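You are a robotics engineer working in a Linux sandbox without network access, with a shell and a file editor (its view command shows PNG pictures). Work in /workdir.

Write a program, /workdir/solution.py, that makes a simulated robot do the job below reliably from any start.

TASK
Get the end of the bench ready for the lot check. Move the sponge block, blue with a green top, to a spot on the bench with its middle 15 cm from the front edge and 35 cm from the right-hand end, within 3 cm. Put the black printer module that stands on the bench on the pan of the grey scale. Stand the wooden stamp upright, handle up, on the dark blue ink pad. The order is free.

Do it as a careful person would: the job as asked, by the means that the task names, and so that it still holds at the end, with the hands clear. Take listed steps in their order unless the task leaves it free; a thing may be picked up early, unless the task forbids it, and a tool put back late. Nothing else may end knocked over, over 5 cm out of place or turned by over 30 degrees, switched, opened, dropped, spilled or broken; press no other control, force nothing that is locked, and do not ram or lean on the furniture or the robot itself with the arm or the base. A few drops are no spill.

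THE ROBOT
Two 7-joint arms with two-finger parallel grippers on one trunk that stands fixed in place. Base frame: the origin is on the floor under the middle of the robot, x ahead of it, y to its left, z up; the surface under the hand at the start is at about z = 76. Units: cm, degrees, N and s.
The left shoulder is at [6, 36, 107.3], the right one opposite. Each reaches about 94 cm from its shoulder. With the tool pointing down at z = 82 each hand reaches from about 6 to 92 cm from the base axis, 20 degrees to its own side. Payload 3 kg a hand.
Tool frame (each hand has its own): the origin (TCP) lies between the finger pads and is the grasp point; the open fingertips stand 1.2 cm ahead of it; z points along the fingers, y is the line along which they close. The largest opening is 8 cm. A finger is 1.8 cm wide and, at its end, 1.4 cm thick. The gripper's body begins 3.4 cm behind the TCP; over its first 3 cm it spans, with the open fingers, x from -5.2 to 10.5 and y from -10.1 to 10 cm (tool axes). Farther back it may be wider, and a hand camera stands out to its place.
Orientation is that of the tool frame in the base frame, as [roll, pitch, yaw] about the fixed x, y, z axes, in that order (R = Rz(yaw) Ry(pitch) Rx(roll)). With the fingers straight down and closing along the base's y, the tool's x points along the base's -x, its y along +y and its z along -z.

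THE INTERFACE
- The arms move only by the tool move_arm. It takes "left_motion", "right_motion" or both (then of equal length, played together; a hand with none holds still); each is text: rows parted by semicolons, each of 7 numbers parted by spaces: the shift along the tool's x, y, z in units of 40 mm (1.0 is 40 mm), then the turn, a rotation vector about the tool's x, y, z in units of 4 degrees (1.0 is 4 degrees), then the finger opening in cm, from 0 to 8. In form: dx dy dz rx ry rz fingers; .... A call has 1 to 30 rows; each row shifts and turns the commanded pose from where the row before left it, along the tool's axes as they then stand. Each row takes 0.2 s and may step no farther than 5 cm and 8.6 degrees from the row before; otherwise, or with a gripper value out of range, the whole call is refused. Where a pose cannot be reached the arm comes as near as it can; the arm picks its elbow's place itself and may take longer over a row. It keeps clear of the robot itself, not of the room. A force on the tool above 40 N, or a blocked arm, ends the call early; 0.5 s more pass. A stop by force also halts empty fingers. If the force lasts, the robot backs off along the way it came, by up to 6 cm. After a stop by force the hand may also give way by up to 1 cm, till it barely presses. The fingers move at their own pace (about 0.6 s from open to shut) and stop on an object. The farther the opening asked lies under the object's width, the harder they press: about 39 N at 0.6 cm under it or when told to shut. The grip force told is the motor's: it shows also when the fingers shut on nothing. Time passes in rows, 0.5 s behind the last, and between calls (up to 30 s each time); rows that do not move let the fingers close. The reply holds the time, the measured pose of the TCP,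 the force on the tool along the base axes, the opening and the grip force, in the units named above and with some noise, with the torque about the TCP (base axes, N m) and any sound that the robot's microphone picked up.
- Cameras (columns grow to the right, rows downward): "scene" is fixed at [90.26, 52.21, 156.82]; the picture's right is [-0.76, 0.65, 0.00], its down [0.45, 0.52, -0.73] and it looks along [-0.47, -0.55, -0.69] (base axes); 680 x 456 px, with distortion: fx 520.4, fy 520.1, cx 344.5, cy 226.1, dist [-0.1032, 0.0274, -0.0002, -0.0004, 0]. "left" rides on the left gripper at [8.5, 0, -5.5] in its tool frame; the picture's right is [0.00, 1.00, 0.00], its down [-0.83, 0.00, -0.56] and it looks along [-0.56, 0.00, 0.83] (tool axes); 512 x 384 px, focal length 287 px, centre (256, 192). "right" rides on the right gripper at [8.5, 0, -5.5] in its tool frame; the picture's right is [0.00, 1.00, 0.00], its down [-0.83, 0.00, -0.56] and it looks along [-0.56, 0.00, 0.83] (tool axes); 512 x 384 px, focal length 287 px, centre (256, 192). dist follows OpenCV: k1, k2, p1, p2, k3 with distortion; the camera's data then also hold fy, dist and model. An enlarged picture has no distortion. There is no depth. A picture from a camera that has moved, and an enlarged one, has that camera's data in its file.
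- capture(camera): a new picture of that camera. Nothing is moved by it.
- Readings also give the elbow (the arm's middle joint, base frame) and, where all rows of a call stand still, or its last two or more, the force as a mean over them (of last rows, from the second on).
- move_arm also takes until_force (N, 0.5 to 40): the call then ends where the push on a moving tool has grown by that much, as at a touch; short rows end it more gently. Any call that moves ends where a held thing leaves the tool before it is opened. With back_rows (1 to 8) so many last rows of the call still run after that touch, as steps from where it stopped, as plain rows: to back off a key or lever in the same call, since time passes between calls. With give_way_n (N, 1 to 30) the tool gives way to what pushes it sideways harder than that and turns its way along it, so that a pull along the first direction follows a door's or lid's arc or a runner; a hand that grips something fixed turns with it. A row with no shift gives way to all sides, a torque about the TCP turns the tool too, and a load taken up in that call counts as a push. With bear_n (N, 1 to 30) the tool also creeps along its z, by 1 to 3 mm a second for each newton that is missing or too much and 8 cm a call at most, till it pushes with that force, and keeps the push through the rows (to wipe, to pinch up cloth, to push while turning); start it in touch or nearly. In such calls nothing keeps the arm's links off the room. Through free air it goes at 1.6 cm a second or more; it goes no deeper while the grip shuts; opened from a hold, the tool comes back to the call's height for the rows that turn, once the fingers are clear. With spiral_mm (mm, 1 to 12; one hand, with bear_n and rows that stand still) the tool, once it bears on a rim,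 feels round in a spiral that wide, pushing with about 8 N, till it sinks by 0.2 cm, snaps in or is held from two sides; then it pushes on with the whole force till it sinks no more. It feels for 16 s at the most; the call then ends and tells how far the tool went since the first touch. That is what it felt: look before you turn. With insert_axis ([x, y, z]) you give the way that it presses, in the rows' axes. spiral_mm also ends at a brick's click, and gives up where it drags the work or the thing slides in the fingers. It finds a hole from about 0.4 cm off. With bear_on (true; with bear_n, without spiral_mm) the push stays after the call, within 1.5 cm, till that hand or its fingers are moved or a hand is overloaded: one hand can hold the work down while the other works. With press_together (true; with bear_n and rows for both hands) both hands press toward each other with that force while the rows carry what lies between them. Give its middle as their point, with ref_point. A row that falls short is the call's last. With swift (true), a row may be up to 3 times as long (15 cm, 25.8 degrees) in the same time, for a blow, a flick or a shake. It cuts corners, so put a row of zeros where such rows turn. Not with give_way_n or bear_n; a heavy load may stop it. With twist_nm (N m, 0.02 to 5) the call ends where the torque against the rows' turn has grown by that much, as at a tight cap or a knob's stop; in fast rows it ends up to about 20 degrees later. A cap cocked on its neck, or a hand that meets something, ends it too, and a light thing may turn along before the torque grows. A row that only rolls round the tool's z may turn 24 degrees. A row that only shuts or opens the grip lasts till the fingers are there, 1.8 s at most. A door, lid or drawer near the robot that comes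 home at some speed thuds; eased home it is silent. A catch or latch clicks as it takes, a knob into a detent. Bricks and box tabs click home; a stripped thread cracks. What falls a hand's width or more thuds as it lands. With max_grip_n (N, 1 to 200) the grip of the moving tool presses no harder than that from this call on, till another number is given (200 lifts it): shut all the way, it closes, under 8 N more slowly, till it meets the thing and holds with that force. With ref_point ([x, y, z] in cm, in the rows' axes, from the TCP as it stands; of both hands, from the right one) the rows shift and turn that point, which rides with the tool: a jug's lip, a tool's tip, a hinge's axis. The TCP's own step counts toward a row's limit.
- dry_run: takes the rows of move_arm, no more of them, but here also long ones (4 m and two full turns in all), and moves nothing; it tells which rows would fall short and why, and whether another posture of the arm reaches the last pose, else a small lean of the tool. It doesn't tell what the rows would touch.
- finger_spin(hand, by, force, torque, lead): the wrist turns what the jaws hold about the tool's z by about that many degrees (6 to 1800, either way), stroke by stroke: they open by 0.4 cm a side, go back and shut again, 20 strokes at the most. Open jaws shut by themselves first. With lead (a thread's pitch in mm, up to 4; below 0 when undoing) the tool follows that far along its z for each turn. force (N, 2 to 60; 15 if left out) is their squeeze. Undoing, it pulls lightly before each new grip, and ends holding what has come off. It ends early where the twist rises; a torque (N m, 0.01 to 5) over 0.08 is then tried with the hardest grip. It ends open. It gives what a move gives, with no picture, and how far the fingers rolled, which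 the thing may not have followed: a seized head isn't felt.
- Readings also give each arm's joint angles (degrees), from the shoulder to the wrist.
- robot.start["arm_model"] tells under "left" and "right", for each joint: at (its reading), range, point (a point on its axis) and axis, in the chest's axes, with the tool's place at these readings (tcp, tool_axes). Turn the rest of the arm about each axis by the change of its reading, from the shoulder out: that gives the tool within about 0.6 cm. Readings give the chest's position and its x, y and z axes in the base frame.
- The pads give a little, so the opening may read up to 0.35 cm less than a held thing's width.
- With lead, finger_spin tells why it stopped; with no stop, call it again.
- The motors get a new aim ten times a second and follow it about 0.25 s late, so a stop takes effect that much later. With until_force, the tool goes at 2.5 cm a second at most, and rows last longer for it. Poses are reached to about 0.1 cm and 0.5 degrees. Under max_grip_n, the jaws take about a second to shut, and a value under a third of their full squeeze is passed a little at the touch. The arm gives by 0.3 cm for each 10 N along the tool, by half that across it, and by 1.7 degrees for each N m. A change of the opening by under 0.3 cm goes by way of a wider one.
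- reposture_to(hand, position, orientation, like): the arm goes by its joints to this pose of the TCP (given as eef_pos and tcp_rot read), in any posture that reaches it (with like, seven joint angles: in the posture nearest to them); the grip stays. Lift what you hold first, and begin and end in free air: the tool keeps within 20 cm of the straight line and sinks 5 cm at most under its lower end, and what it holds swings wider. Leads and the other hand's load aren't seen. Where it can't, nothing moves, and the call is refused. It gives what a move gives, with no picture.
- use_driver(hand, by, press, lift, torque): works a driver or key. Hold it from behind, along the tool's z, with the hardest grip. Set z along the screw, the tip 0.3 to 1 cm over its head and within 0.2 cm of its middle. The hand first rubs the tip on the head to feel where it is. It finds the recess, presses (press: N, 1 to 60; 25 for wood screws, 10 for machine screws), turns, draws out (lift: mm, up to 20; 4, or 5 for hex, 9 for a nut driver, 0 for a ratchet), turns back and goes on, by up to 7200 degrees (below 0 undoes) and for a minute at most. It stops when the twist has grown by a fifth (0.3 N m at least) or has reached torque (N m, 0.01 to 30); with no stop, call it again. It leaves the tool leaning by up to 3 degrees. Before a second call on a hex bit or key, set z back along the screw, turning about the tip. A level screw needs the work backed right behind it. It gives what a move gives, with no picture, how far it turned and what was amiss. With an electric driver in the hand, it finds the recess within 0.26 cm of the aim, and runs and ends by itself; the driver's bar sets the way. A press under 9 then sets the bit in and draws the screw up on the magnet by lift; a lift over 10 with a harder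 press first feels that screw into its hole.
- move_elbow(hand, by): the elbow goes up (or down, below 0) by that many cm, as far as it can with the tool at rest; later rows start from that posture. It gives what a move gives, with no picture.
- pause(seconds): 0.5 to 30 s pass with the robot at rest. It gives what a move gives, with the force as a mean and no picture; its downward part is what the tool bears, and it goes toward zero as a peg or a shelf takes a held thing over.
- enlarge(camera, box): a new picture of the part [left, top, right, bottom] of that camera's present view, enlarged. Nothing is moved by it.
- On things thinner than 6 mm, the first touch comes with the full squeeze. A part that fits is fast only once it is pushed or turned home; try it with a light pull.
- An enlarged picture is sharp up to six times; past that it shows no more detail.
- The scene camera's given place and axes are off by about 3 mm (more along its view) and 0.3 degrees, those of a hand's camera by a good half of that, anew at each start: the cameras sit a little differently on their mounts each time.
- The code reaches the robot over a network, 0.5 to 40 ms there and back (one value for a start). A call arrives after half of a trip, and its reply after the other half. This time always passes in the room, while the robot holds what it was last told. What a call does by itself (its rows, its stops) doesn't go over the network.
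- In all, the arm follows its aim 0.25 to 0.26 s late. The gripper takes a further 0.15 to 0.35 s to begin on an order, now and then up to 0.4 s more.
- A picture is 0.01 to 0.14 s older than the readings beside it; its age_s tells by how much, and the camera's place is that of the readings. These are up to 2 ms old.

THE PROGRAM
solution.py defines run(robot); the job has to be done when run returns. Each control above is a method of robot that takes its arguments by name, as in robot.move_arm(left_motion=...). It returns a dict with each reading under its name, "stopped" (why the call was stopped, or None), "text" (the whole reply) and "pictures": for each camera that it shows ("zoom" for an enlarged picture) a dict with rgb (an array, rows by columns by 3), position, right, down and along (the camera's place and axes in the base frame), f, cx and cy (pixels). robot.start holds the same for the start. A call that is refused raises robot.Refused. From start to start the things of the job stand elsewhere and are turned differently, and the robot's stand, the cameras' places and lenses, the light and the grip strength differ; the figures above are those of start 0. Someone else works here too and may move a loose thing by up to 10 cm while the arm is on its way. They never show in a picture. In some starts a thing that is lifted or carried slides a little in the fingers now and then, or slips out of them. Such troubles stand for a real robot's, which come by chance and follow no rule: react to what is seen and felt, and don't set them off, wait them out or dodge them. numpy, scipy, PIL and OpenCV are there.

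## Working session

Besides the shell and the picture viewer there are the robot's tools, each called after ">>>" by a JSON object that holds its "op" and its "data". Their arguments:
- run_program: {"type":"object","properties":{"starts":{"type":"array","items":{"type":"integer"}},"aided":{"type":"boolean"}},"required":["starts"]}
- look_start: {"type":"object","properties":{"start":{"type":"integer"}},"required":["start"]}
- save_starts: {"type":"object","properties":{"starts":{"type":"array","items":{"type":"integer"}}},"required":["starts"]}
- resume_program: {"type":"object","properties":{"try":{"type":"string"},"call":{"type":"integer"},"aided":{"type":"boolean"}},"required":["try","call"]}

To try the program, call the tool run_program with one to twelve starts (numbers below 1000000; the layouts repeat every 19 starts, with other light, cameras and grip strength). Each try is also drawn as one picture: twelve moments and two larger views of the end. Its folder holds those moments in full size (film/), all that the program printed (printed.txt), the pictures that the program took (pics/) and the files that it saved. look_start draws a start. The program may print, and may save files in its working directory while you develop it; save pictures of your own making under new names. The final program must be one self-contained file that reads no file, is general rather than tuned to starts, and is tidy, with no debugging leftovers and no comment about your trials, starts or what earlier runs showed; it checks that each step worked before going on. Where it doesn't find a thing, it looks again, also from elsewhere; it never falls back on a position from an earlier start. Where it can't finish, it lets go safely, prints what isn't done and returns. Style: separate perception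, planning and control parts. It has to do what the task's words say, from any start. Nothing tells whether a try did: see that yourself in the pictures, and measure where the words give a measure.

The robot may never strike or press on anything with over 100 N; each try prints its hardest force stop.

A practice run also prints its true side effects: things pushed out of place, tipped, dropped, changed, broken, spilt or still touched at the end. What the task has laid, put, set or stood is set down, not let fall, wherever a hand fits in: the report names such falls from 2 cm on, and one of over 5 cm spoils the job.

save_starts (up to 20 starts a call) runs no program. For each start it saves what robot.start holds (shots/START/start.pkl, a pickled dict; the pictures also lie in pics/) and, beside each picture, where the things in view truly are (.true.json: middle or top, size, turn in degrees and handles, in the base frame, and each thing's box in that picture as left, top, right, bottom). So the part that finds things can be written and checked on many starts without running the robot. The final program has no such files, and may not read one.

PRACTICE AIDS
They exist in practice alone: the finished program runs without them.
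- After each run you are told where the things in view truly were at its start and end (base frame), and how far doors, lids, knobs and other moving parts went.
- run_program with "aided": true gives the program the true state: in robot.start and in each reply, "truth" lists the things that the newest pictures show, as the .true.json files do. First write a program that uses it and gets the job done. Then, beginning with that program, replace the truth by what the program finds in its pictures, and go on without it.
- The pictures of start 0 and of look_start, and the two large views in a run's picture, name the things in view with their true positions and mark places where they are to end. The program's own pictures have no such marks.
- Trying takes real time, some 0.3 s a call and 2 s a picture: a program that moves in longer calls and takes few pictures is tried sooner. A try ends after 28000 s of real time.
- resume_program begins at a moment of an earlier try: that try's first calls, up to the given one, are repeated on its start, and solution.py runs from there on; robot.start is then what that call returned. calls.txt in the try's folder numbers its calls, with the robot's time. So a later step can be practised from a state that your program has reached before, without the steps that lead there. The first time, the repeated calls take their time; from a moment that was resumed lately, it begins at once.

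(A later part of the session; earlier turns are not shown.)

>>> {"op": "run_program", "data": {"starts": [48,49,52,53,54,55,56,69,70], "aided": true}}

```text
start 48: the program ran to its end; ended at 264 s after 107 calls; force stops 0; side effects: none; picture: runs/032_start48/film.png
truly, at the start (base frame, cm): sponge middle [48.9, 25.0, 77.6]; packing end top [65.0, 25.0, 76.0], turned -90.0 degrees; tested printer module middle [38.8, 12.2, 77.6], turned 164.0 degrees; kitchen scale pan top [68.8, -20.0, 77.8], turned -90.0 degrees; rubber stamp middle [82.0, -4.1, 79.9], turned 64.0 degrees; ink pad middle [68.0, 0.7, 76.6], turned 5.0 degrees; kitchen scale tare button middle [58.4, -25.5, 77.9], slid to -0.0 (shut 0.0, open 0.2); kitchen scale middle [67.0, -20.0, 76.9], turned -90.0 degrees; spray bottle trigger middle [93.3, 30.4, 98.5], turned to -0.0 degrees (shut 0.0, open 20.0); lot card middle [73.0, 13.0, 76.0], turned -86.0 degrees; spray bottle middle [92.0, 27.0, 89.5], turned -110.0 degrees; anti-static brush middle [77.9, 47.3, 77.0], turned -10.0 degrees
truly, at the end (base frame, cm): sponge middle [43.1, -0.1, 77.6]; packing end top [65.0, 25.0, 76.0], turned -90.0 degrees; tested printer module middle [68.9, -20.1, 79.4], turned 151.0 degrees; kitchen scale pan top [68.8, -20.0, 77.8], turned -90.0 degrees; rubber stamp middle [68.2, 0.7, 81.1], turned 11.0 degrees; ink pad middle [68.0, 0.7, 76.6], turned 5.0 degrees
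truly, parts that move: kitchen scale tare button slides from 0 (shut) to 2 (open) mm: -0 at the start, -0 to -0 on the way, -0 at the end; spray bottle trigger turns from 0 (shut) to 20 (open) degrees: -0 at the start, -0 to -0 on the way, -0 at the end; top tool cabinet drawer slides from 0 (shut) to 313 (open) mm: 0 at the start, 0 to 0 on the way, 0 at the end
The module needs another look: SABOTAGE at [58. -9.]
  mod r tilt0  -> module:0.2/0-0 [60.7, -7.7, 77.6]
  mod r tilt0  -> module:0.1/0-0 [68.9, -20.1, 79.4]
  spo r tilt0  -> sponge:0.1/0-0 [43.1, -0.1, 77.6]
  sta r tilt15  -> stamp:0.1/0-0 [68.2, 0.7, 81.1]
The bench is ready for the lot check.

start 49: the program ran to its end; ended at 570 s after 231 calls; force stops 0; side effects: none; picture: runs/032_start49/film.png
truly, at the start (base frame, cm): sponge middle [50.5, 38.8, 77.6]; packing end top [55.0, 20.0, 76.0], turned -90.0 degrees; tested printer module middle [48.9, 15.8, 77.6], turned -72.0 degrees; kitchen scale pan top [58.8, -25.0, 77.8], turned -90.0 degrees; rubber stamp middle [77.3, -9.3, 79.9], turned -175.0 degrees; ink pad middle [47.7, -3.1, 76.6], turned 73.0 degrees; kitchen scale tare button middle [48.4, -30.5, 77.9], slid to -0.0 (shut 0.0, open 0.2); kitchen scale middle [57.0, -25.0, 76.9], turned -90.0 degrees; lot card middle [63.0, 8.0, 76.0], turned -86.0 degrees; spray bottle middle [82.0, 22.0, 89.5], turned -110.0 degrees; anti-static brush middle [67.9, 42.3, 77.0], turned -10.0 degrees
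truly, at the end (base frame, cm): sponge middle [32.7, -5.5, 77.6]; packing end top [55.0, 20.0, 76.0], turned -90.0 degrees; tested printer module middle [58.8, -24.9, 79.4], turned -122.0 degrees; kitchen scale pan top [58.8, -25.0, 77.8], turned -90.0 degrees; rubber stamp middle [47.9, -3.1, 81.1], turned 73.0 degrees; ink pad middle [47.7, -3.1, 76.6], turned 73.0 degrees; reject bin middle [53.5, 61.0, 78.7], turned -90.0 degrees
truly, parts that move: kitchen scale tare button slides from 0 (shut) to 2 (open) mm: -0 at the start, -0 to -0 on the way, -0 at the end; spray bottle trigger turns from 0 (shut) to 20 (open) degrees: -0 at the start, -0 to -0 on the way, -0 at the end; lamp switch turns from -11 (shut) to 11 (open) degrees: 11 at the start, 11 to 11 on the way, 11 at the end
The module needs another look: SABOTAGE at [ 58. -14.]
  mod r tilt0  -> module:0.5/15-21 [58.6, -14.1, 78.7]
  mod r tilt16  -> module:0.1/25-25 [58.8, -25.1, 79.6]
  mod r tilt15  -> module:0.1/0-0 [58.8, -24.9, 79.4]
The sponge needs another look: SABOTAGE at [36.  4.]
  spo l tilt0  -> sponge:0.3/0-0 [36.3, 3.9, 77.6]
  spo l tilt0  -> sponge:0.3/0-0 [32.7, -5.5, 77.6]
The stamp needs another look: SABOTAGE at [62. -6.]
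  sta l tilt15  -> stamp:0.3/90-89 [65.6, -12.7, 77.6]
The stamp needs another look: it is not in view
  sta r tilt8 stop -> stamp:None [59.0, -6.6, 77.6]
The stamp needs another look: it is not in view
  sta r tilt15  -> stamp:None [59.0, -6.6, 77.6]
The stamp needs another look: it is not in view
  sta r tilt15  -> stamp:None [59.0, -6.6, 77.6]
The stamp needs another look: it is not in view
  sta r tilt8  -> stamp:None [59.0, -6.6, 77.6]
  sta r tilt22  -> stamp:0.1/0-0 [47.9, -3.1, 81.1]
The bench is ready for the lot check.

start 52: the program ran to its end; ended at 303 s after 120 calls; force stops 0; side effects: none; picture: runs/032_start52/film.png
truly, at the start (base frame, cm): sponge middle [67.0, 24.2, 77.6]; packing end top [65.0, 20.0, 76.0], turned -90.0 degrees; tested printer module middle [54.6, 23.7, 77.6], turned 103.0 degrees; kitchen scale pan top [68.8, -25.0, 77.8], turned -90.0 degrees; rubber stamp middle [85.2, 1.3, 79.9], turned -159.0 degrees; ink pad middle [58.4, -8.5, 76.6], turned 51.0 degrees; kitchen scale tare button middle [58.4, -30.5, 77.9], slid to -0.0 (shut 0.0, open 0.2); kitchen scale middle [67.0, -25.0, 76.9], turned -90.0 degrees; lot card middle [73.0, 8.0, 76.0], turned -86.0 degrees; spray bottle trigger middle [93.3, 25.4, 98.5], turned to -0.0 degrees (shut 0.0, open 20.0); anti-static brush middle [77.8, 42.3, 77.0], turned -10.0 degrees; spray bottle middle [92.0, 22.0, 89.5], turned -110.0 degrees
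truly, at the end (base frame, cm): sponge middle [43.2, -5.4, 77.6]; packing end top [65.0, 20.0, 76.0], turned -90.0 degrees; tested printer module middle [68.5, -24.2, 79.6], turned 29.0 degrees; kitchen scale pan top [68.8, -25.0, 77.8], turned -90.0 degrees; rubber stamp middle [58.5, -8.6, 81.1], turned -119.0 degrees; ink pad middle [58.4, -8.5, 76.6], turned 51.0 degrees
truly, parts that move: kitchen scale tare button slides from 0 (shut) to 2 (open) mm: -0 at the start, -0 to -0 on the way, -0 at the end; spray bottle trigger turns from 0 (shut) to 20 (open) degrees: -0 at the start, -0 to -0 on the way, -0 at the end; emergency stop button slides from 0 (shut) to 7 (open) mm: 0 at the start, 0 to 0 on the way, 0 at the end; lamp switch turns from -11 (shut) to 11 (open) degrees: 11 at the start, 11 to 11 on the way, 11 at the end
The module needs another look: SABOTAGE at [ 72. -15.]
  mod r tilt0  -> module:0.0/18-35 [69.8, -14.8, 78.7]
The module needs another look: it does not lie as it was seen
  mod r tilt11  -> module:0.2/38-35 [69.8, -14.8, 78.7]
  mod r tilt15  -> module:0.2/0-25 [68.5, -24.2, 79.6]
  spo l tilt0  -> sponge:0.1/0-0 [43.2, -5.4, 77.6]
  sta l tilt23  -> stamp:0.0/0-0 [58.5, -8.6, 81.1]
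The bench is ready for the lot check.

start 53: the program ran to its end; ended at 439 s after 166 calls; force stops 0; side effects: none; picture: runs/032_start53/film.png
truly, at the start (base frame, cm): sponge middle [73.7, 28.2, 77.6]; packing end top [65.0, 25.0, 76.0], turned -90.0 degrees; tested printer module middle [37.6, 15.7, 77.6], turned -168.0 degrees; kitchen scale pan top [68.8, -20.0, 77.8], turned -90.0 degrees; rubber stamp middle [73.0, -5.4, 79.9], turned 34.0 degrees; ink pad middle [58.1, 2.8, 76.6], turned 29.0 degrees; kitchen scale middle [67.0, -20.0, 76.9], turned -90.0 degrees; kitchen scale tare button middle [58.4, -25.5, 77.9], slid to -0.0 (shut 0.0, open 0.2); lot card middle [73.0, 13.0, 76.0], turned -86.0 degrees
truly, at the end (base frame, cm): sponge middle [43.0, -0.4, 77.6]; packing end top [65.0, 25.0, 76.0], turned -90.0 degrees; tested printer module middle [68.6, -21.2, 79.6], turned -179.0 degrees; kitchen scale pan top [68.8, -20.0, 77.8], turned -90.0 degrees; rubber stamp middle [57.9, 2.9, 81.1], turned -179.0 degrees; ink pad middle [58.1, 2.8, 76.6], turned 29.0 degrees
truly, parts that move: kitchen scale tare button slides from 0 (shut) to 2 (open) mm: -0 at the start, -0 to -0 on the way, -0 at the end; spray bottle trigger turns from 0 (shut) to 20 (open) degrees: -0 at the start, -0 to -0 on the way, -0 at the end; emergency stop button slides from 0 (shut) to 7 (open) mm: 0 at the start, 0 to 0 on the way, 0 at the end; lamp switch turns from -11 (shut) to 11 (open) degrees: 11 at the start, 11 to 11 on the way, 11 at the end
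The module needs another look: SABOTAGE at [ 57. -13.]
  mod r tilt0  -> module:0.2/21-35 [54.5, -14.6, 78.7]
The module needs another look: it does not lie as it was seen
  mod r tilt17  -> module:0.1/44-35 [54.5, -14.6, 78.7]
  mod l tilt12  -> module:0.1/0-25 [68.6, -21.2, 79.6]
The sponge needs another look: SABOTAGE at [51. 15.]
  spo l tilt0  -> sponge:0.1/0-0 [51.0, 14.9, 77.6]
  spo l tilt0  -> sponge:0.2/0-0 [43.0, -0.4, 77.6]
The stamp needs another look: SABOTAGE at [63.  0.]
  sta l tilt0  -> stamp:0.2/90-89 [67.0, -4.3, 77.6]
  sta l tilt8  -> stamp:0.4/0-0 [57.9, 2.9, 81.1]
  [161] REPOSTURE
The bench is ready for the lot check.

start 54: the program ran to its end; ended at 319 s after 128 calls; force stops 0; side effects: none; picture: runs/032_start54/film.png
truly, at the start (base frame, cm): sponge middle [63.7, 24.4, 77.6]; packing end top [55.0, 20.0, 76.0], turned -90.0 degrees; tested printer module middle [45.1, -5.8, 77.6], turned -173.0 degrees; kitchen scale pan top [58.8, -25.0, 77.8], turned -90.0 degrees; rubber stamp middle [82.1, 11.5, 79.9], turned -12.0 degrees; ink pad middle [60.3, -8.9, 76.6], turned -95.0 degrees; kitchen scale middle [57.0, -25.0, 76.9], turned -90.0 degrees; kitchen scale tare button middle [48.4, -30.5, 77.9], slid to -0.0 (shut 0.0, open 0.2); spray bottle trigger middle [83.3, 25.4, 98.5], turned to -0.0 degrees (shut 0.0, open 20.0); spray bottle middle [82.0, 22.0, 89.5], turned -110.0 degrees; anti-static brush middle [67.9, 42.3, 77.0], turned -10.0 degrees; lot card middle [63.0, 8.0, 76.0], turned -86.0 degrees; reject bin middle [53.5, 61.0, 78.7], turned -90.0 degrees; emergency stop button middle [73.5, 62.0, 83.8], slid to 0.0 (shut 0.0, open 0.7)
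truly, at the end (base frame, cm): sponge middle [32.9, -5.8, 77.6]; packing end top [55.0, 20.0, 76.0], turned -90.0 degrees; tested printer module middle [58.8, -25.3, 79.4], turned 87.0 degrees; kitchen scale pan top [58.8, -25.0, 77.8], turned -90.0 degrees; rubber stamp middle [60.3, -9.1, 81.1], turned -81.0 degrees; ink pad middle [60.3, -8.9, 76.6], turned -95.0 degrees; reject bin middle [53.5, 61.0, 78.7], turned -90.0 degrees
truly, parts that move: kitchen scale tare button slides from 0 (shut) to 2 (open) mm: -0 at the start, -0 to -0 on the way, -0 at the end; spray bottle trigger turns from 0 (shut) to 20 (open) degrees: -0 at the start, -0 to -0 on the way, -0 at the end; emergency stop button slides from 0 (shut) to 7 (open) mm: 0 at the start, 0 to 0 on the way, 0 at the end; lamp switch turns from -11 (shut) to 11 (open) degrees: 11 at the start, 11 to 11 on the way, 11 at the end
The module needs another look: SABOTAGE at [ 52. -16.]
  mod r tilt0  -> module:0.4/15-16 [51.2, -14.4, 78.5]
  mod r tilt10  -> module:0.4/0-0 [58.8, -25.3, 79.4]
The sponge needs another look: SABOTAGE at [47.  8.]
  spo l tilt0  -> sponge:0.2/0-0 [47.1, 7.9, 77.6]
  spo l tilt0  -> sponge:0.2/0-0 [32.9, -5.8, 77.6]
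  sta l tilt30  -> stamp:0.4/0-0 [60.3, -9.1, 81.1]
The bench is ready for the lot check.

start 55: the program ran to its end; ended at 646 s after 239 calls; force stops 0; side effects: stamp tipped; picture: runs/032_start55/film.png
truly, at the start (base frame, cm): sponge middle [50.1, 32.3, 77.6]; packing end top [65.0, 20.0, 76.0], turned -90.0 degrees; tested printer module middle [39.2, 14.2, 77.6], turned 42.0 degrees; kitchen scale pan top [68.8, -25.0, 77.8], turned -90.0 degrees; rubber stamp middle [60.6, -8.4, 79.9], turned 7.0 degrees; ink pad middle [57.3, 1.8, 76.6], turned -88.0 degrees; kitchen scale tare button middle [58.4, -30.5, 77.9], slid to -0.0 (shut 0.0, open 0.2); kitchen scale middle [67.0, -25.0, 76.9], turned -90.0 degrees; spray bottle trigger middle [93.3, 25.4, 98.5], turned to -0.0 degrees (shut 0.0, open 20.0); anti-static brush middle [77.9, 42.3, 77.0], turned -10.0 degrees; lot card middle [73.0, 8.0, 76.0], turned -86.0 degrees; spray bottle middle [92.0, 22.0, 89.5], turned -110.0 degrees; reject bin middle [63.5, 61.0, 78.7], turned -90.0 degrees
truly, at the end (base frame, cm): sponge middle [42.9, -5.3, 77.6]; packing end top [65.0, 20.0, 76.0], turned -90.0 degrees; tested printer module middle [68.7, -24.5, 79.6], turned 1.0 degrees; kitchen scale pan top [68.8, -25.0, 77.8], turned -90.0 degrees; rubber stamp middle [42.1, 16.2, 78.2], turned 90.0 degrees; ink pad middle [57.3, 1.8, 76.6], turned -88.0 degrees
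truly, parts that move: kitchen scale tare button slides from 0 (shut) to 2 (open) mm: -0 at the start, -0 to -0 on the way, -0 at the end; spray bottle trigger turns from 0 (shut) to 20 (open) degrees: -0 at the start, -0 to -0 on the way, -0 at the end
The module needs another look: SABOTAGE at [ 54. -24.]
  mod r tilt0  -> module:0.3/15-24 [54.1, -23.3, 78.7]
  mod r tilt15  -> module:0.5/0-25 [68.7, -24.5, 79.6]
  spo l tilt0  -> sponge:0.3/0-0 [42.9, -5.3, 77.6]
The stamp needs another look: SABOTAGE at [59. -2.]
  sta r tilt8  -> stamp:0.1/108-108 [56.1, -10.4, 78.2]
The stamp needs another look: it did not touch down at the expected height
  sta r tilt22  -> stamp:0.4/108-108 [56.2, -10.5, 78.2]
  sta l tilt8 stop -> stamp:0.3/108-108 [42.1, 16.2, 78.2]
The stamp needs another look: it does not lie as it was seen
  sta r tilt0  -> stamp:0.0/108-108 [42.1, 16.2, 78.2]
The stamp needs another look: it does not lie as it was seen
  sta r tilt0  -> stamp:0.1/108-108 [42.1, 16.2, 78.2]
The stamp needs another look: it does not lie as it was seen
  sta r tilt0  -> stamp:0.1/108-108 [42.1, 16.2, 78.2]
The stamp needs another look: it does not lie as it was seen
  sta l tilt8  -> stamp:0.1/108-108 [42.1, 16.2, 78.2]
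The stamp needs another look: it does not lie as it was seen
  sta l tilt8  -> stamp:0.2/108-108 [42.1, 16.2, 78.2]
Not done: the stamp does not stand on the ink pad

start 56: the program ran to its end; ended at 478 s after 191 calls; force stops 0; side effects: none; picture: runs/032_start56/film.png
truly, at the start (base frame, cm): sponge middle [64.4, 33.9, 77.6]; packing end top [65.0, 25.0, 76.0], turned -90.0 degrees; tested printer module middle [59.2, 12.2, 77.6], turned 24.0 degrees; kitchen scale pan top [68.8, -20.0, 77.8], turned -90.0 degrees; rubber stamp middle [86.2, 0.2, 79.9], turned 28.0 degrees; ink pad middle [69.5, -2.3, 76.6], turned 140.0 degrees; kitchen scale tare button middle [58.4, -25.5, 77.9], slid to -0.0 (shut 0.0, open 0.2); kitchen scale middle [67.0, -20.0, 76.9], turned -90.0 degrees; lot card middle [73.0, 13.0, 76.0], turned -86.0 degrees
truly, at the end (base frame, cm): sponge middle [43.1, 0.0, 77.6]; packing end top [65.0, 25.0, 76.0], turned -90.0 degrees; tested printer module middle [68.9, -20.0, 79.4], turned -27.0 degrees; kitchen scale pan top [68.8, -20.0, 77.8], turned -90.0 degrees; rubber stamp middle [69.1, -2.6, 81.1], turned -28.0 degrees; ink pad middle [69.5, -2.3, 76.6], turned 140.0 degrees
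truly, parts that move: kitchen scale tare button slides from 0 (shut) to 2 (open) mm: -0 at the start, -0 to -0 on the way, -0 at the end; spray bottle trigger turns from 0 (shut) to 20 (open) degrees: -0 at the start, -0 to -0 on the way, -0 at the end
The module needs another look: SABOTAGE at [ 64. -12.]
  mod r tilt0  -> module:0.5/36-49 [63.9, -10.0, 78.5]
The module needs another look: there is no clear path for the left hand
  mod l tilt2  -> module:0.2/34-49 [63.9, -10.0, 78.5]
The module needs another look: SABOTAGE at [ 70. -13.]
  mod r tilt45  -> module:0.3/34-45 [70.4, -10.5, 78.9]
The module needs another look: the fingers did not close on it
  mod l tilt2  -> module:0.3/48-42 [70.3, -10.4, 78.9]
  spo l tilt15  -> sponge:0.3/0-0 [43.1, 0.0, 77.6]
The stamp needs another look: SABOTAGE at [78.  5.]
  sta r tilt30  -> stamp:0.4/0-0 [77.0, 5.3, 79.9]
  sta r tilt8  -> stamp:0.5/0-0 [69.1, -2.6, 81.1]
  mod r tilt31  -> module:0.4/0-0 [68.9, -20.0, 79.4]
The bench is ready for the lot check.

start 69: the program ran to its end; ended at 415 s after 167 calls; force stops 0; side effects: none; picture: runs/032_start69/film.png
truly, at the start (base frame, cm): sponge middle [58.4, 33.8, 77.6]; packing end top [65.0, 20.0, 76.0], turned -90.0 degrees; tested printer module middle [47.8, 22.1, 77.6], turned 49.0 degrees; kitchen scale pan top [68.8, -25.0, 77.8], turned -90.0 degrees; rubber stamp middle [91.1, 9.5, 79.9], turned -169.0 degrees; ink pad middle [59.8, -1.5, 76.6], turned 96.0 degrees; kitchen scale tare button middle [58.4, -30.5, 77.9], slid to -0.0 (shut 0.0, open 0.2); kitchen scale middle [67.0, -25.0, 76.9], turned -90.0 degrees; anti-static brush middle [77.8, 42.3, 77.0], turned -10.0 degrees; spray bottle trigger middle [93.3, 25.4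, 98.5], turned to -0.0 degrees (shut 0.0, open 20.0); reject bin middle [63.5, 61.0, 78.7], turned -90.0 degrees; spray bottle middle [92.0, 22.0, 89.5], turned -110.0 degrees; lot card middle [73.0, 8.0, 76.0], turned -86.0 degrees
truly, at the end (base frame, cm): sponge middle [43.3, -5.6, 77.6]; packing end top [65.0, 20.0, 76.0], turned -90.0 degrees; tested printer module middle [69.1, -25.0, 79.4], turned -15.0 degrees; kitchen scale pan top [68.8, -25.0, 77.8], turned -90.0 degrees; rubber stamp middle [59.7, -1.7, 81.1], turned -83.0 degrees; ink pad middle [59.8, -1.5, 76.6], turned 96.0 degrees
truly, parts that move: kitchen scale tare button slides from 0 (shut) to 2 (open) mm: -0 at the start, -0 to -0 on the way, -0 at the end; spray bottle trigger turns from 0 (shut) to 20 (open) degrees: -0 at the start, -0 to -0 on the way, -0 at the end; emergency stop button slides from 0 (shut) to 7 (open) mm: 0 at the start, 0 to 0 on the way, 0 at the end; lamp switch turns from -11 (shut) to 11 (open) degrees: 11 at the start, 11 to 11 on the way, 11 at the end; belt speed dial turns from -70 (shut) to 70 (open) degrees: 0 at the start, 0 to 0 on the way, 0 at the end
The module needs another look: SABOTAGE at [53. 19.]
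  mod r tilt0  -> module:0.3/0-0 [53.3, 18.5, 77.6]
The module needs another look: SABOTAGE at [ 57. -16.]
  mod r tilt15  -> module:0.4/15-36 [57.4, -14.5, 78.1]
The module needs another look: it does not lie as it was seen
  mod r tilt15  -> module:0.4/34-36 [57.4, -14.5, 78.1]
  mod r tilt2  -> module:0.2/0-0 [69.1, -25.0, 79.4]
  spo l tilt0  -> sponge:0.3/0-0 [43.3, -5.6, 77.6]
The stamp needs another look: SABOTAGE at [72.  3.]
  sta l tilt60  -> stamp:0.1/0-1 [72.0, 1.5, 79.9]
  sta r tilt0  -> stamp:0.2/0-0 [59.7, -1.7, 81.1]
The bench is ready for the lot check.

start 70: the program ran to its end; ended at 449 s after 176 calls; force stops 0; side effects: none; picture: runs/032_start70/film.png
truly, at the start (base frame, cm): sponge middle [49.6, 22.5, 77.6]; packing end top [60.0, 20.0, 76.0], turned -90.0 degrees; tested printer module middle [46.1, 34.2, 77.6], turned 67.0 degrees; kitchen scale pan top [63.8, -25.0, 77.8], turned -90.0 degrees; rubber stamp middle [83.0, -9.8, 79.9], turned 71.0 degrees; ink pad middle [61.8, -3.9, 76.6], turned 136.0 degrees; kitchen scale tare button middle [53.4, -30.5, 77.9], slid to -0.0 (shut 0.0, open 0.2); kitchen scale middle [62.0, -25.0, 76.9], turned -90.0 degrees; spray bottle trigger middle [88.3, 25.4, 98.5], turned to -0.0 degrees (shut 0.0, open 20.0); spray bottle middle [87.0, 22.0, 89.5], turned -110.0 degrees; anti-static brush middle [72.9, 42.3, 77.0], turned -10.0 degrees; lot card middle [68.0, 8.0, 76.0], turned -86.0 degrees; emergency stop button middle [78.5, 62.0, 83.8], slid to 0.0 (shut 0.0, open 0.7); reject bin middle [58.5, 61.0, 78.7], turned -90.0 degrees
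truly, at the end (base frame, cm): sponge middle [37.9, -5.0, 77.6]; packing end top [60.0, 20.0, 76.0], turned -90.0 degrees; tested printer module middle [63.4, -25.1, 79.4], turned -75.0 degrees; kitchen scale pan top [63.8, -25.0, 77.8], turned -90.0 degrees; rubber stamp middle [61.4, -3.9, 81.1], turned 136.0 degrees; ink pad middle [61.8, -3.9, 76.6], turned 136.0 degrees
truly, parts that move: kitchen scale tare button slides from 0 (shut) to 2 (open) mm: -0 at the start, -0 to -0 on the way, -0 at the end; spray bottle trigger turns from 0 (shut) to 20 (open) degrees: -0 at the start, -0 to -0 on the way, -0 at the end; emergency stop button slides from 0 (shut) to 7 (open) mm: 0 at the start, 0 to 0 on the way, 0 at the end; lamp switch turns from -11 (shut) to 11 (open) degrees: 11 at the start, 11 to 11 on the way, 11 at the end; belt speed dial turns from -70 (shut) to 70 (open) degrees: 0 at the start, 0 to 0 on the way, 0 at the end
  [20 t=55] stopped in row 9 (left hand): the held thing left the tool; the commanded pose is now the 
The module needs another look: it slipped out of the fingers
  mod l tilt30  -> module:0.5/0-25 [45.6, 34.4, 77.8]
The module needs another look: it does not lie as it was seen
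  mod r tilt15  -> module:0.3/25-25 [45.6, 34.4, 77.8]
  [54 t=144] stopped in row 23 (left hand): the held thing left the tool; the commanded pose is now the
The module needs another look: SABOTAGE at [33. 11.]
  mod l tilt0  -> module:0.1/25-0 [30.8, 13.5, 77.6]
The module needs another look: it does not lie as it was seen
  mod r tilt15  -> module:0.1/0-0 [30.8, 13.5, 77.6]
  spo r tilt0  -> sponge:0.2/0-0 [37.9, -5.0, 77.6]
The stamp needs another look: SABOTAGE at [72. -1.]
  sta r tilt8  -> stamp:0.1/0-1 [68.7, 2.0, 79.9]
  sta r tilt0  -> stamp:0.2/0-0 [61.4, -3.9, 81.1]
  mod r tilt0  -> module:0.2/0-0 [63.4, -25.1, 79.4]
The bench is ready for the lot check.
```

```bash
cd /workdir; ls; ls src dev runs; wc -l src/*.py
```

```text
dev
pics
runs
shots
solution.py
src
src_bak1
src_bak2
src_bak3
src_bak4
src_bak5
start0
dev:
aided.py
b.png
base.py
colors.pkl
colors.py
data.py
e1.py
e2.py
ed.py
events.py
evid.py
feas.py
g.png
kin0.py
lib.py
m_left.jpg
m_right.jpg
m_scene0.png
m_scene1.png
m_scene2.png
m_scene3.png
m_scene4.png
meas.py
mont.py
o.png
offline.py
ortho.py
pan.py
probe1.py
probe2.py
probe3.py
r123.py
r125.py
rep.py
s.png
sab2.py
sab3.py
sabotage.py
scatter.py
shelf.py
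shim.py
show.py
shw.py
spy.py
t.png
t1.py
t10.py
t11.py
t12.py
t13.py
t14.py
t2.py
t3.py
t4.py
t5.py
t6.py
t7.py
t8.py
t9.py
tclose.py
tdrop.py
tfalse.py
theld.py
tile.py
tmc.py
tplan.py
tq.py
truthscene.py
tsupport.py
tsurvey.py

runs:
002_start6
003_start16
004_start16
005_start0
006_start1
006_start12
006_start13
006_start16
006_start2
006_start3
007_start23
007_start24
007_start25
007_start26
007_start27
007_start28
007_start29
007_start30
007_start31
007_start33
007_start34
007_start36
008_start0
008_start13
008_start31
009_start31
010_start0
010_start1
010_start2
010_start3
011_start0
011_start1
011_start16
011_start2
011_start23
011_start3
012_start0
012_start1
012_start13
012_start16
012_start2
012_start3
013_start0
013_start13
013_start16
013_start3
014_start100
014_start101
014_start102
014_start103
014_start104
014_start105
015_start101
016_start101
017_start101
018_start101
019_start101
020_start101
021_start101
022_start101
023_start101
024_start101
024_start31
024_start50
024_start51
025_start106
025_start107
025_start108
025_start109
025_start110
025_start111
025_start112
025_start113
025_start114
025_start115
025_start116
025_start117
026_start13
026_start16
026_start2
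027_start16
027_start5
027_start8
028_start11
028_start16
028_start5
028_start8
029_start118
029_start119
029_start120
029_start121
029_start122
029_start123
029_start124
029_start125
029_start126
029_start127
029_start128
029_start129
030_start38
030_start39
030_start40
030_start41
030_start42
030_start43
030_start44
030_start45
030_start46
030_start47
031_start38
031_start41
031_start42
031_start45
031_start46
032_start48
032_start49
032_start52
032_start53
032_start54
032_start55
032_start56
032_start69
032_start70

src:
0_head.py
1_shapes.py
2_see.py
3_plan.py
4_control.py
5_job.py
   91 src/0_head.py
  132 src/1_shapes.py
  364 src/2_see.py
  455 src/3_plan.py
  102 src/4_control.py
  253 src/5_job.py
 1397 total
```

```bash
cd /workdir; cat src/0_*.py src/1_*.py
```

```text
"""Get the end of the bench ready for the lot check.

The sponge goes to a measured spot on the bench, the printer module on the pan of the
scale, and the stamp upright on the ink pad. The program works in rounds: survey the bench
with the hand cameras, pick a step that is not done, plan it, carry it out, survey again.

Parts: shapes and geometry, perception, planning, control, the job.
Lengths are in cm, angles in degrees (joint angles in radians), poses are 4 x 4 matrices.
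"""
from contextlib import suppress
from copy import copy
from dataclasses import dataclass, field
from itertools import product
from operator import itemgetter

import cv2
import numpy as np
from scipy.spatial.transform import Rotation

BENCH_Z = 76.0
SPONGE_SPOT = (15.0, 35.0)  # from the front edge, from the right-hand end
SUPPORT = {"sponge": None, "module": "scale", "stamp": "pad"}  # what each has to end on
HANDS = ("left", "right")

first_item = itemgetter(0)


class Setback(Exception):
    """A step did not go as planned; the bench has to be looked at afresh."""


# ======================================================================================
# Geometry
# ======================================================================================

def shift(x=0.0, y=0.0, z=0.0):
    pose = np.eye(4)
    pose[:3, 3] = x, y, z
    return pose


def turn(axis, degrees):
    pose = np.eye(4)
    pose[:3, :3] = Rotation.from_euler(axis, degrees, degrees=True).as_matrix()
    return pose


def transform(pose, points):
    return np.asarray(points, float) @ np.swapaxes(pose[..., :3, :3], -1, -2) + pose[..., None, :3, 3]


def point_of(pose, point):
    return pose[:3, :3] @ np.asarray(point, float) + pose[:3, 3]


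def rotation_between(a, b):
    """The turn, in base axes, that takes pose a to pose b."""
    return Rotation.from_matrix(b[..., :3, :3] @ np.swapaxes(a[..., :3, :3], -1, -2))


def distance(a, b):
    return np.linalg.norm(a[..., :3, 3] - b[..., :3, 3], axis=-1)


def bearing(vector):
    return np.degrees(np.arctan2(vector[..., 1], vector[..., 0]))


def lean(pose):
    """How far a thing's own z axis is from the vertical."""
    return np.degrees(np.arccos(np.clip(pose[2, 2], -1, 1)))


def wrap(degrees, period=360.0):
    return (degrees + period / 2) % period - period / 2


def tool_pose(position, heading=0.0, tilt=0.0):
    """Fingers down, then tilted towards the heading; they close level, across the heading."""
    return shift(*position) @ turn("z", heading) @ turn("y", 180.0 - tilt)


def box_corners(low, high):
    return np.array(list(product(*zip(low, high))), float)


def box_edges(low, high, spacing=2.0):
    """Points along the twelve edges of a box."""
    ticks = [np.linspace(a, b, int(np.ceil((b - a) / spacing)) + 1) for a, b in zip(low, high)]
    grid = np.array(list(product(*ticks)))
    return grid[(np.isclose(grid, low) | np.isclose(grid, high)).sum(axis=1) >= 2]


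# ======================================================================================
# Shapes. A thing's origin is the middle of its foot, x along its long side, z up.
# ======================================================================================

@dataclass(frozen=True)
class Block:
    """A box with rounded edges."""
    low: tuple
    high: tuple
    radius: float = 0.0

    def depth(self, points):
        """Signed distance of points, given in the block's frame."""
        low, high = np.array(self.low), np.array(self.high)
        out = np.abs(points - (low + high) / 2) - (high - low) / 2 + self.radius
        return np.linalg.norm(np.maximum(out, 0), axis=-1) + np.minimum(out.max(axis=-1), 0) - self.radius


def slab(length, width, bottom, top, radius=0.0):
    return Block((-length / 2, -width / 2, bottom), (length / 2, width / 2, top), radius)


SOLIDS = {
    "sponge": [slab(9.0, 6.0, 0, 3.2)],
    "module": [slab(7.1, 6.0, 0, 3.2)],
    "stamp": [slab(6.2, 3.2, 0, 2.0), slab(3.1, 3.1, 2.0, 7.8, 1.5)],
    "pad": [slab(10.0, 7.0, 0, 1.2)],
    "scale": [slab(22.0, 17.0, 0, 1.8)],
    "brush": [slab(10.5, 2.1, 0, 2.1)],
    "bin": [slab(17.0, 12.5, 0, 5.5)],
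    "bottle": [slab(10.5, 5.8, -3.0, 12.5, 2.4), slab(8.0, 5.0, 8.5, 15.5, 2.2), slab(4.4, 4.0, 10.0, 24.0, 1.8),
               Block((-5.9, -1.5, 19.6), (4.1, 1.5, 27.1), 0.5)],
}
MODULE_PROFILE = ((-1.5, 0), (0.85, 0), (2.6, 1.05), (2.6, 2.7), (2.3, 3.15), (-2.45, 3.15), (-2.95, 2.65),
                  (-2.95, 1.55), (-2.4, 0.5))
MODULE_HULL = np.array([(x, y, z) for x in np.linspace(-3.35, 3.35, 7) for y, z in MODULE_PROFILE])
KNOB_HEIGHT = 6.1
KNOB_WIDTH = 3.1
PAN_CENTRE = (1.8, 0.0, 1.8)  # x points away from the display
PAD_CENTRE = (0.0, 0.0, 1.2)

# Parts of the bench itself, measured from its front right corner.
POST = Block((66.5, 18.5, 0), (71.5, 23.5, 120))
SHELF = Block((78, 15, 45), (125, 300, 57))
CONTROL_BOX = Block((48, 94, 0), (64, 125, 10))


def size_of(name):
    return np.ptp(outline(name), axis=0)


def outline(name):
    return np.vstack([box_edges(block.low, block.high) for block in SOLIDS[name]])


def middle_of(name, pose):
    return point_of(pose, (0, 0, size_of(name)[2] / 2))


def moved(name, old, new):
    return np.linalg.norm(middle_of(name, new) - middle_of(name, old))


def solid_around(name, pose, margin):
    """The corners of a box round a thing."""
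    points = outline(name)
    return transform(pose, box_corners(points.min(axis=0) - margin, points.max(axis=0) + margin))


def gripper_blocks(opening):
    """The gripper in its tool frame: finger pads, finger stems, body, casing, camera."""
    blocks = []
    for side in (-1, 1):
        for half, reach, back, front in ((0.9, 1.4, -1.0, 1.2), (1.05, 2.5, -3.4, -2.2)):
            inner, outer = sorted((side * opening / 2, side * (opening / 2 + reach)))
            blocks.append(Block((-half, inner, back), (half, outer, front)))
    return blocks + [Block((-2.7, -10.1, -14.0), (2.7, 10.1, -3.4)), Block((-5.2, -1.7, -8.6), (-2.7, 1.7, -4.6)),
                     Block((7.6, -1.4, -8.4), (11.0, 1.4, -5.0))]


@dataclass
class Scene:
    """What is known of the bench: its front right corner and the poses of the things on it."""
    corner: np.ndarray = None
    things: dict = field(default_factory=dict)
    floor: float = BENCH_Z

    def without(self, *names):
        return Scene(self.corner, {name: pose for name, pose in self.things.items() if name not in names})

    def around(self, name, pose):
        """The scene for close work on a thing in some pose: what it rests on there is the floor."""
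        spot = middle_of(name, pose)
        return Scene(self.corner, self.without(name, self.support_under(spot)).things, self.ground(spot))

    def obstacles(self):
        found = [(pose, block) for name, pose in self.things.items() for block in SOLIDS[name]]
        if self.corner is not None:
            found += [(self.corner, block) for block in (POST, SHELF, CONTROL_BOX)]
        return found

    def room_at(self, spots):
        """How far spots on the bench are from its edges and from the things on it."""
        to_edges = transform(np.linalg.inv(self.corner), spots)[:, :2].min(axis=1)
        to_things = [block.depth((spots - pose[:3, 3]) @ pose[:3, :3]) for pose, block in self.obstacles()]
        return np.min([to_edges, *to_things], axis=0)

    def ways_from_supports(self, spot):
        """For the scale and the pad, the shortest way from it to a spot; none for a spot over it."""
        for name in ("scale", "pad"):
            if name in self.things:
                pose, block = self.things[name], SOLIDS[name][0]
                local = (spot[:2] - pose[:2, 3]) @ pose[:2, :2]
                yield name, pose[:2, :2] @ (local - np.clip(local, block.low[:2], block.high[:2]))

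    def support_under(self, spot):
        """The scale or the pad, if one of them lies under a spot."""
        return next((name for name, way in self.ways_from_supports(spot) if not way.any()), None)

    def ground(self, spot):
        name = self.support_under(spot)
        return BENCH_Z + (SOLIDS[name][0].high[2] if name else 0.0)

    def goal(self, name):
        """Where the middle of a thing's foot has to end, with the turn of what it rests on."""
        if name == "sponge":
            return self.corner @ shift(*SPONGE_SPOT)
        if name == "module":
            return self.things["scale"] @ shift(*PAN_CENTRE)
        return self.things["pad"] @ shift(*PAD_CENTRE)
```

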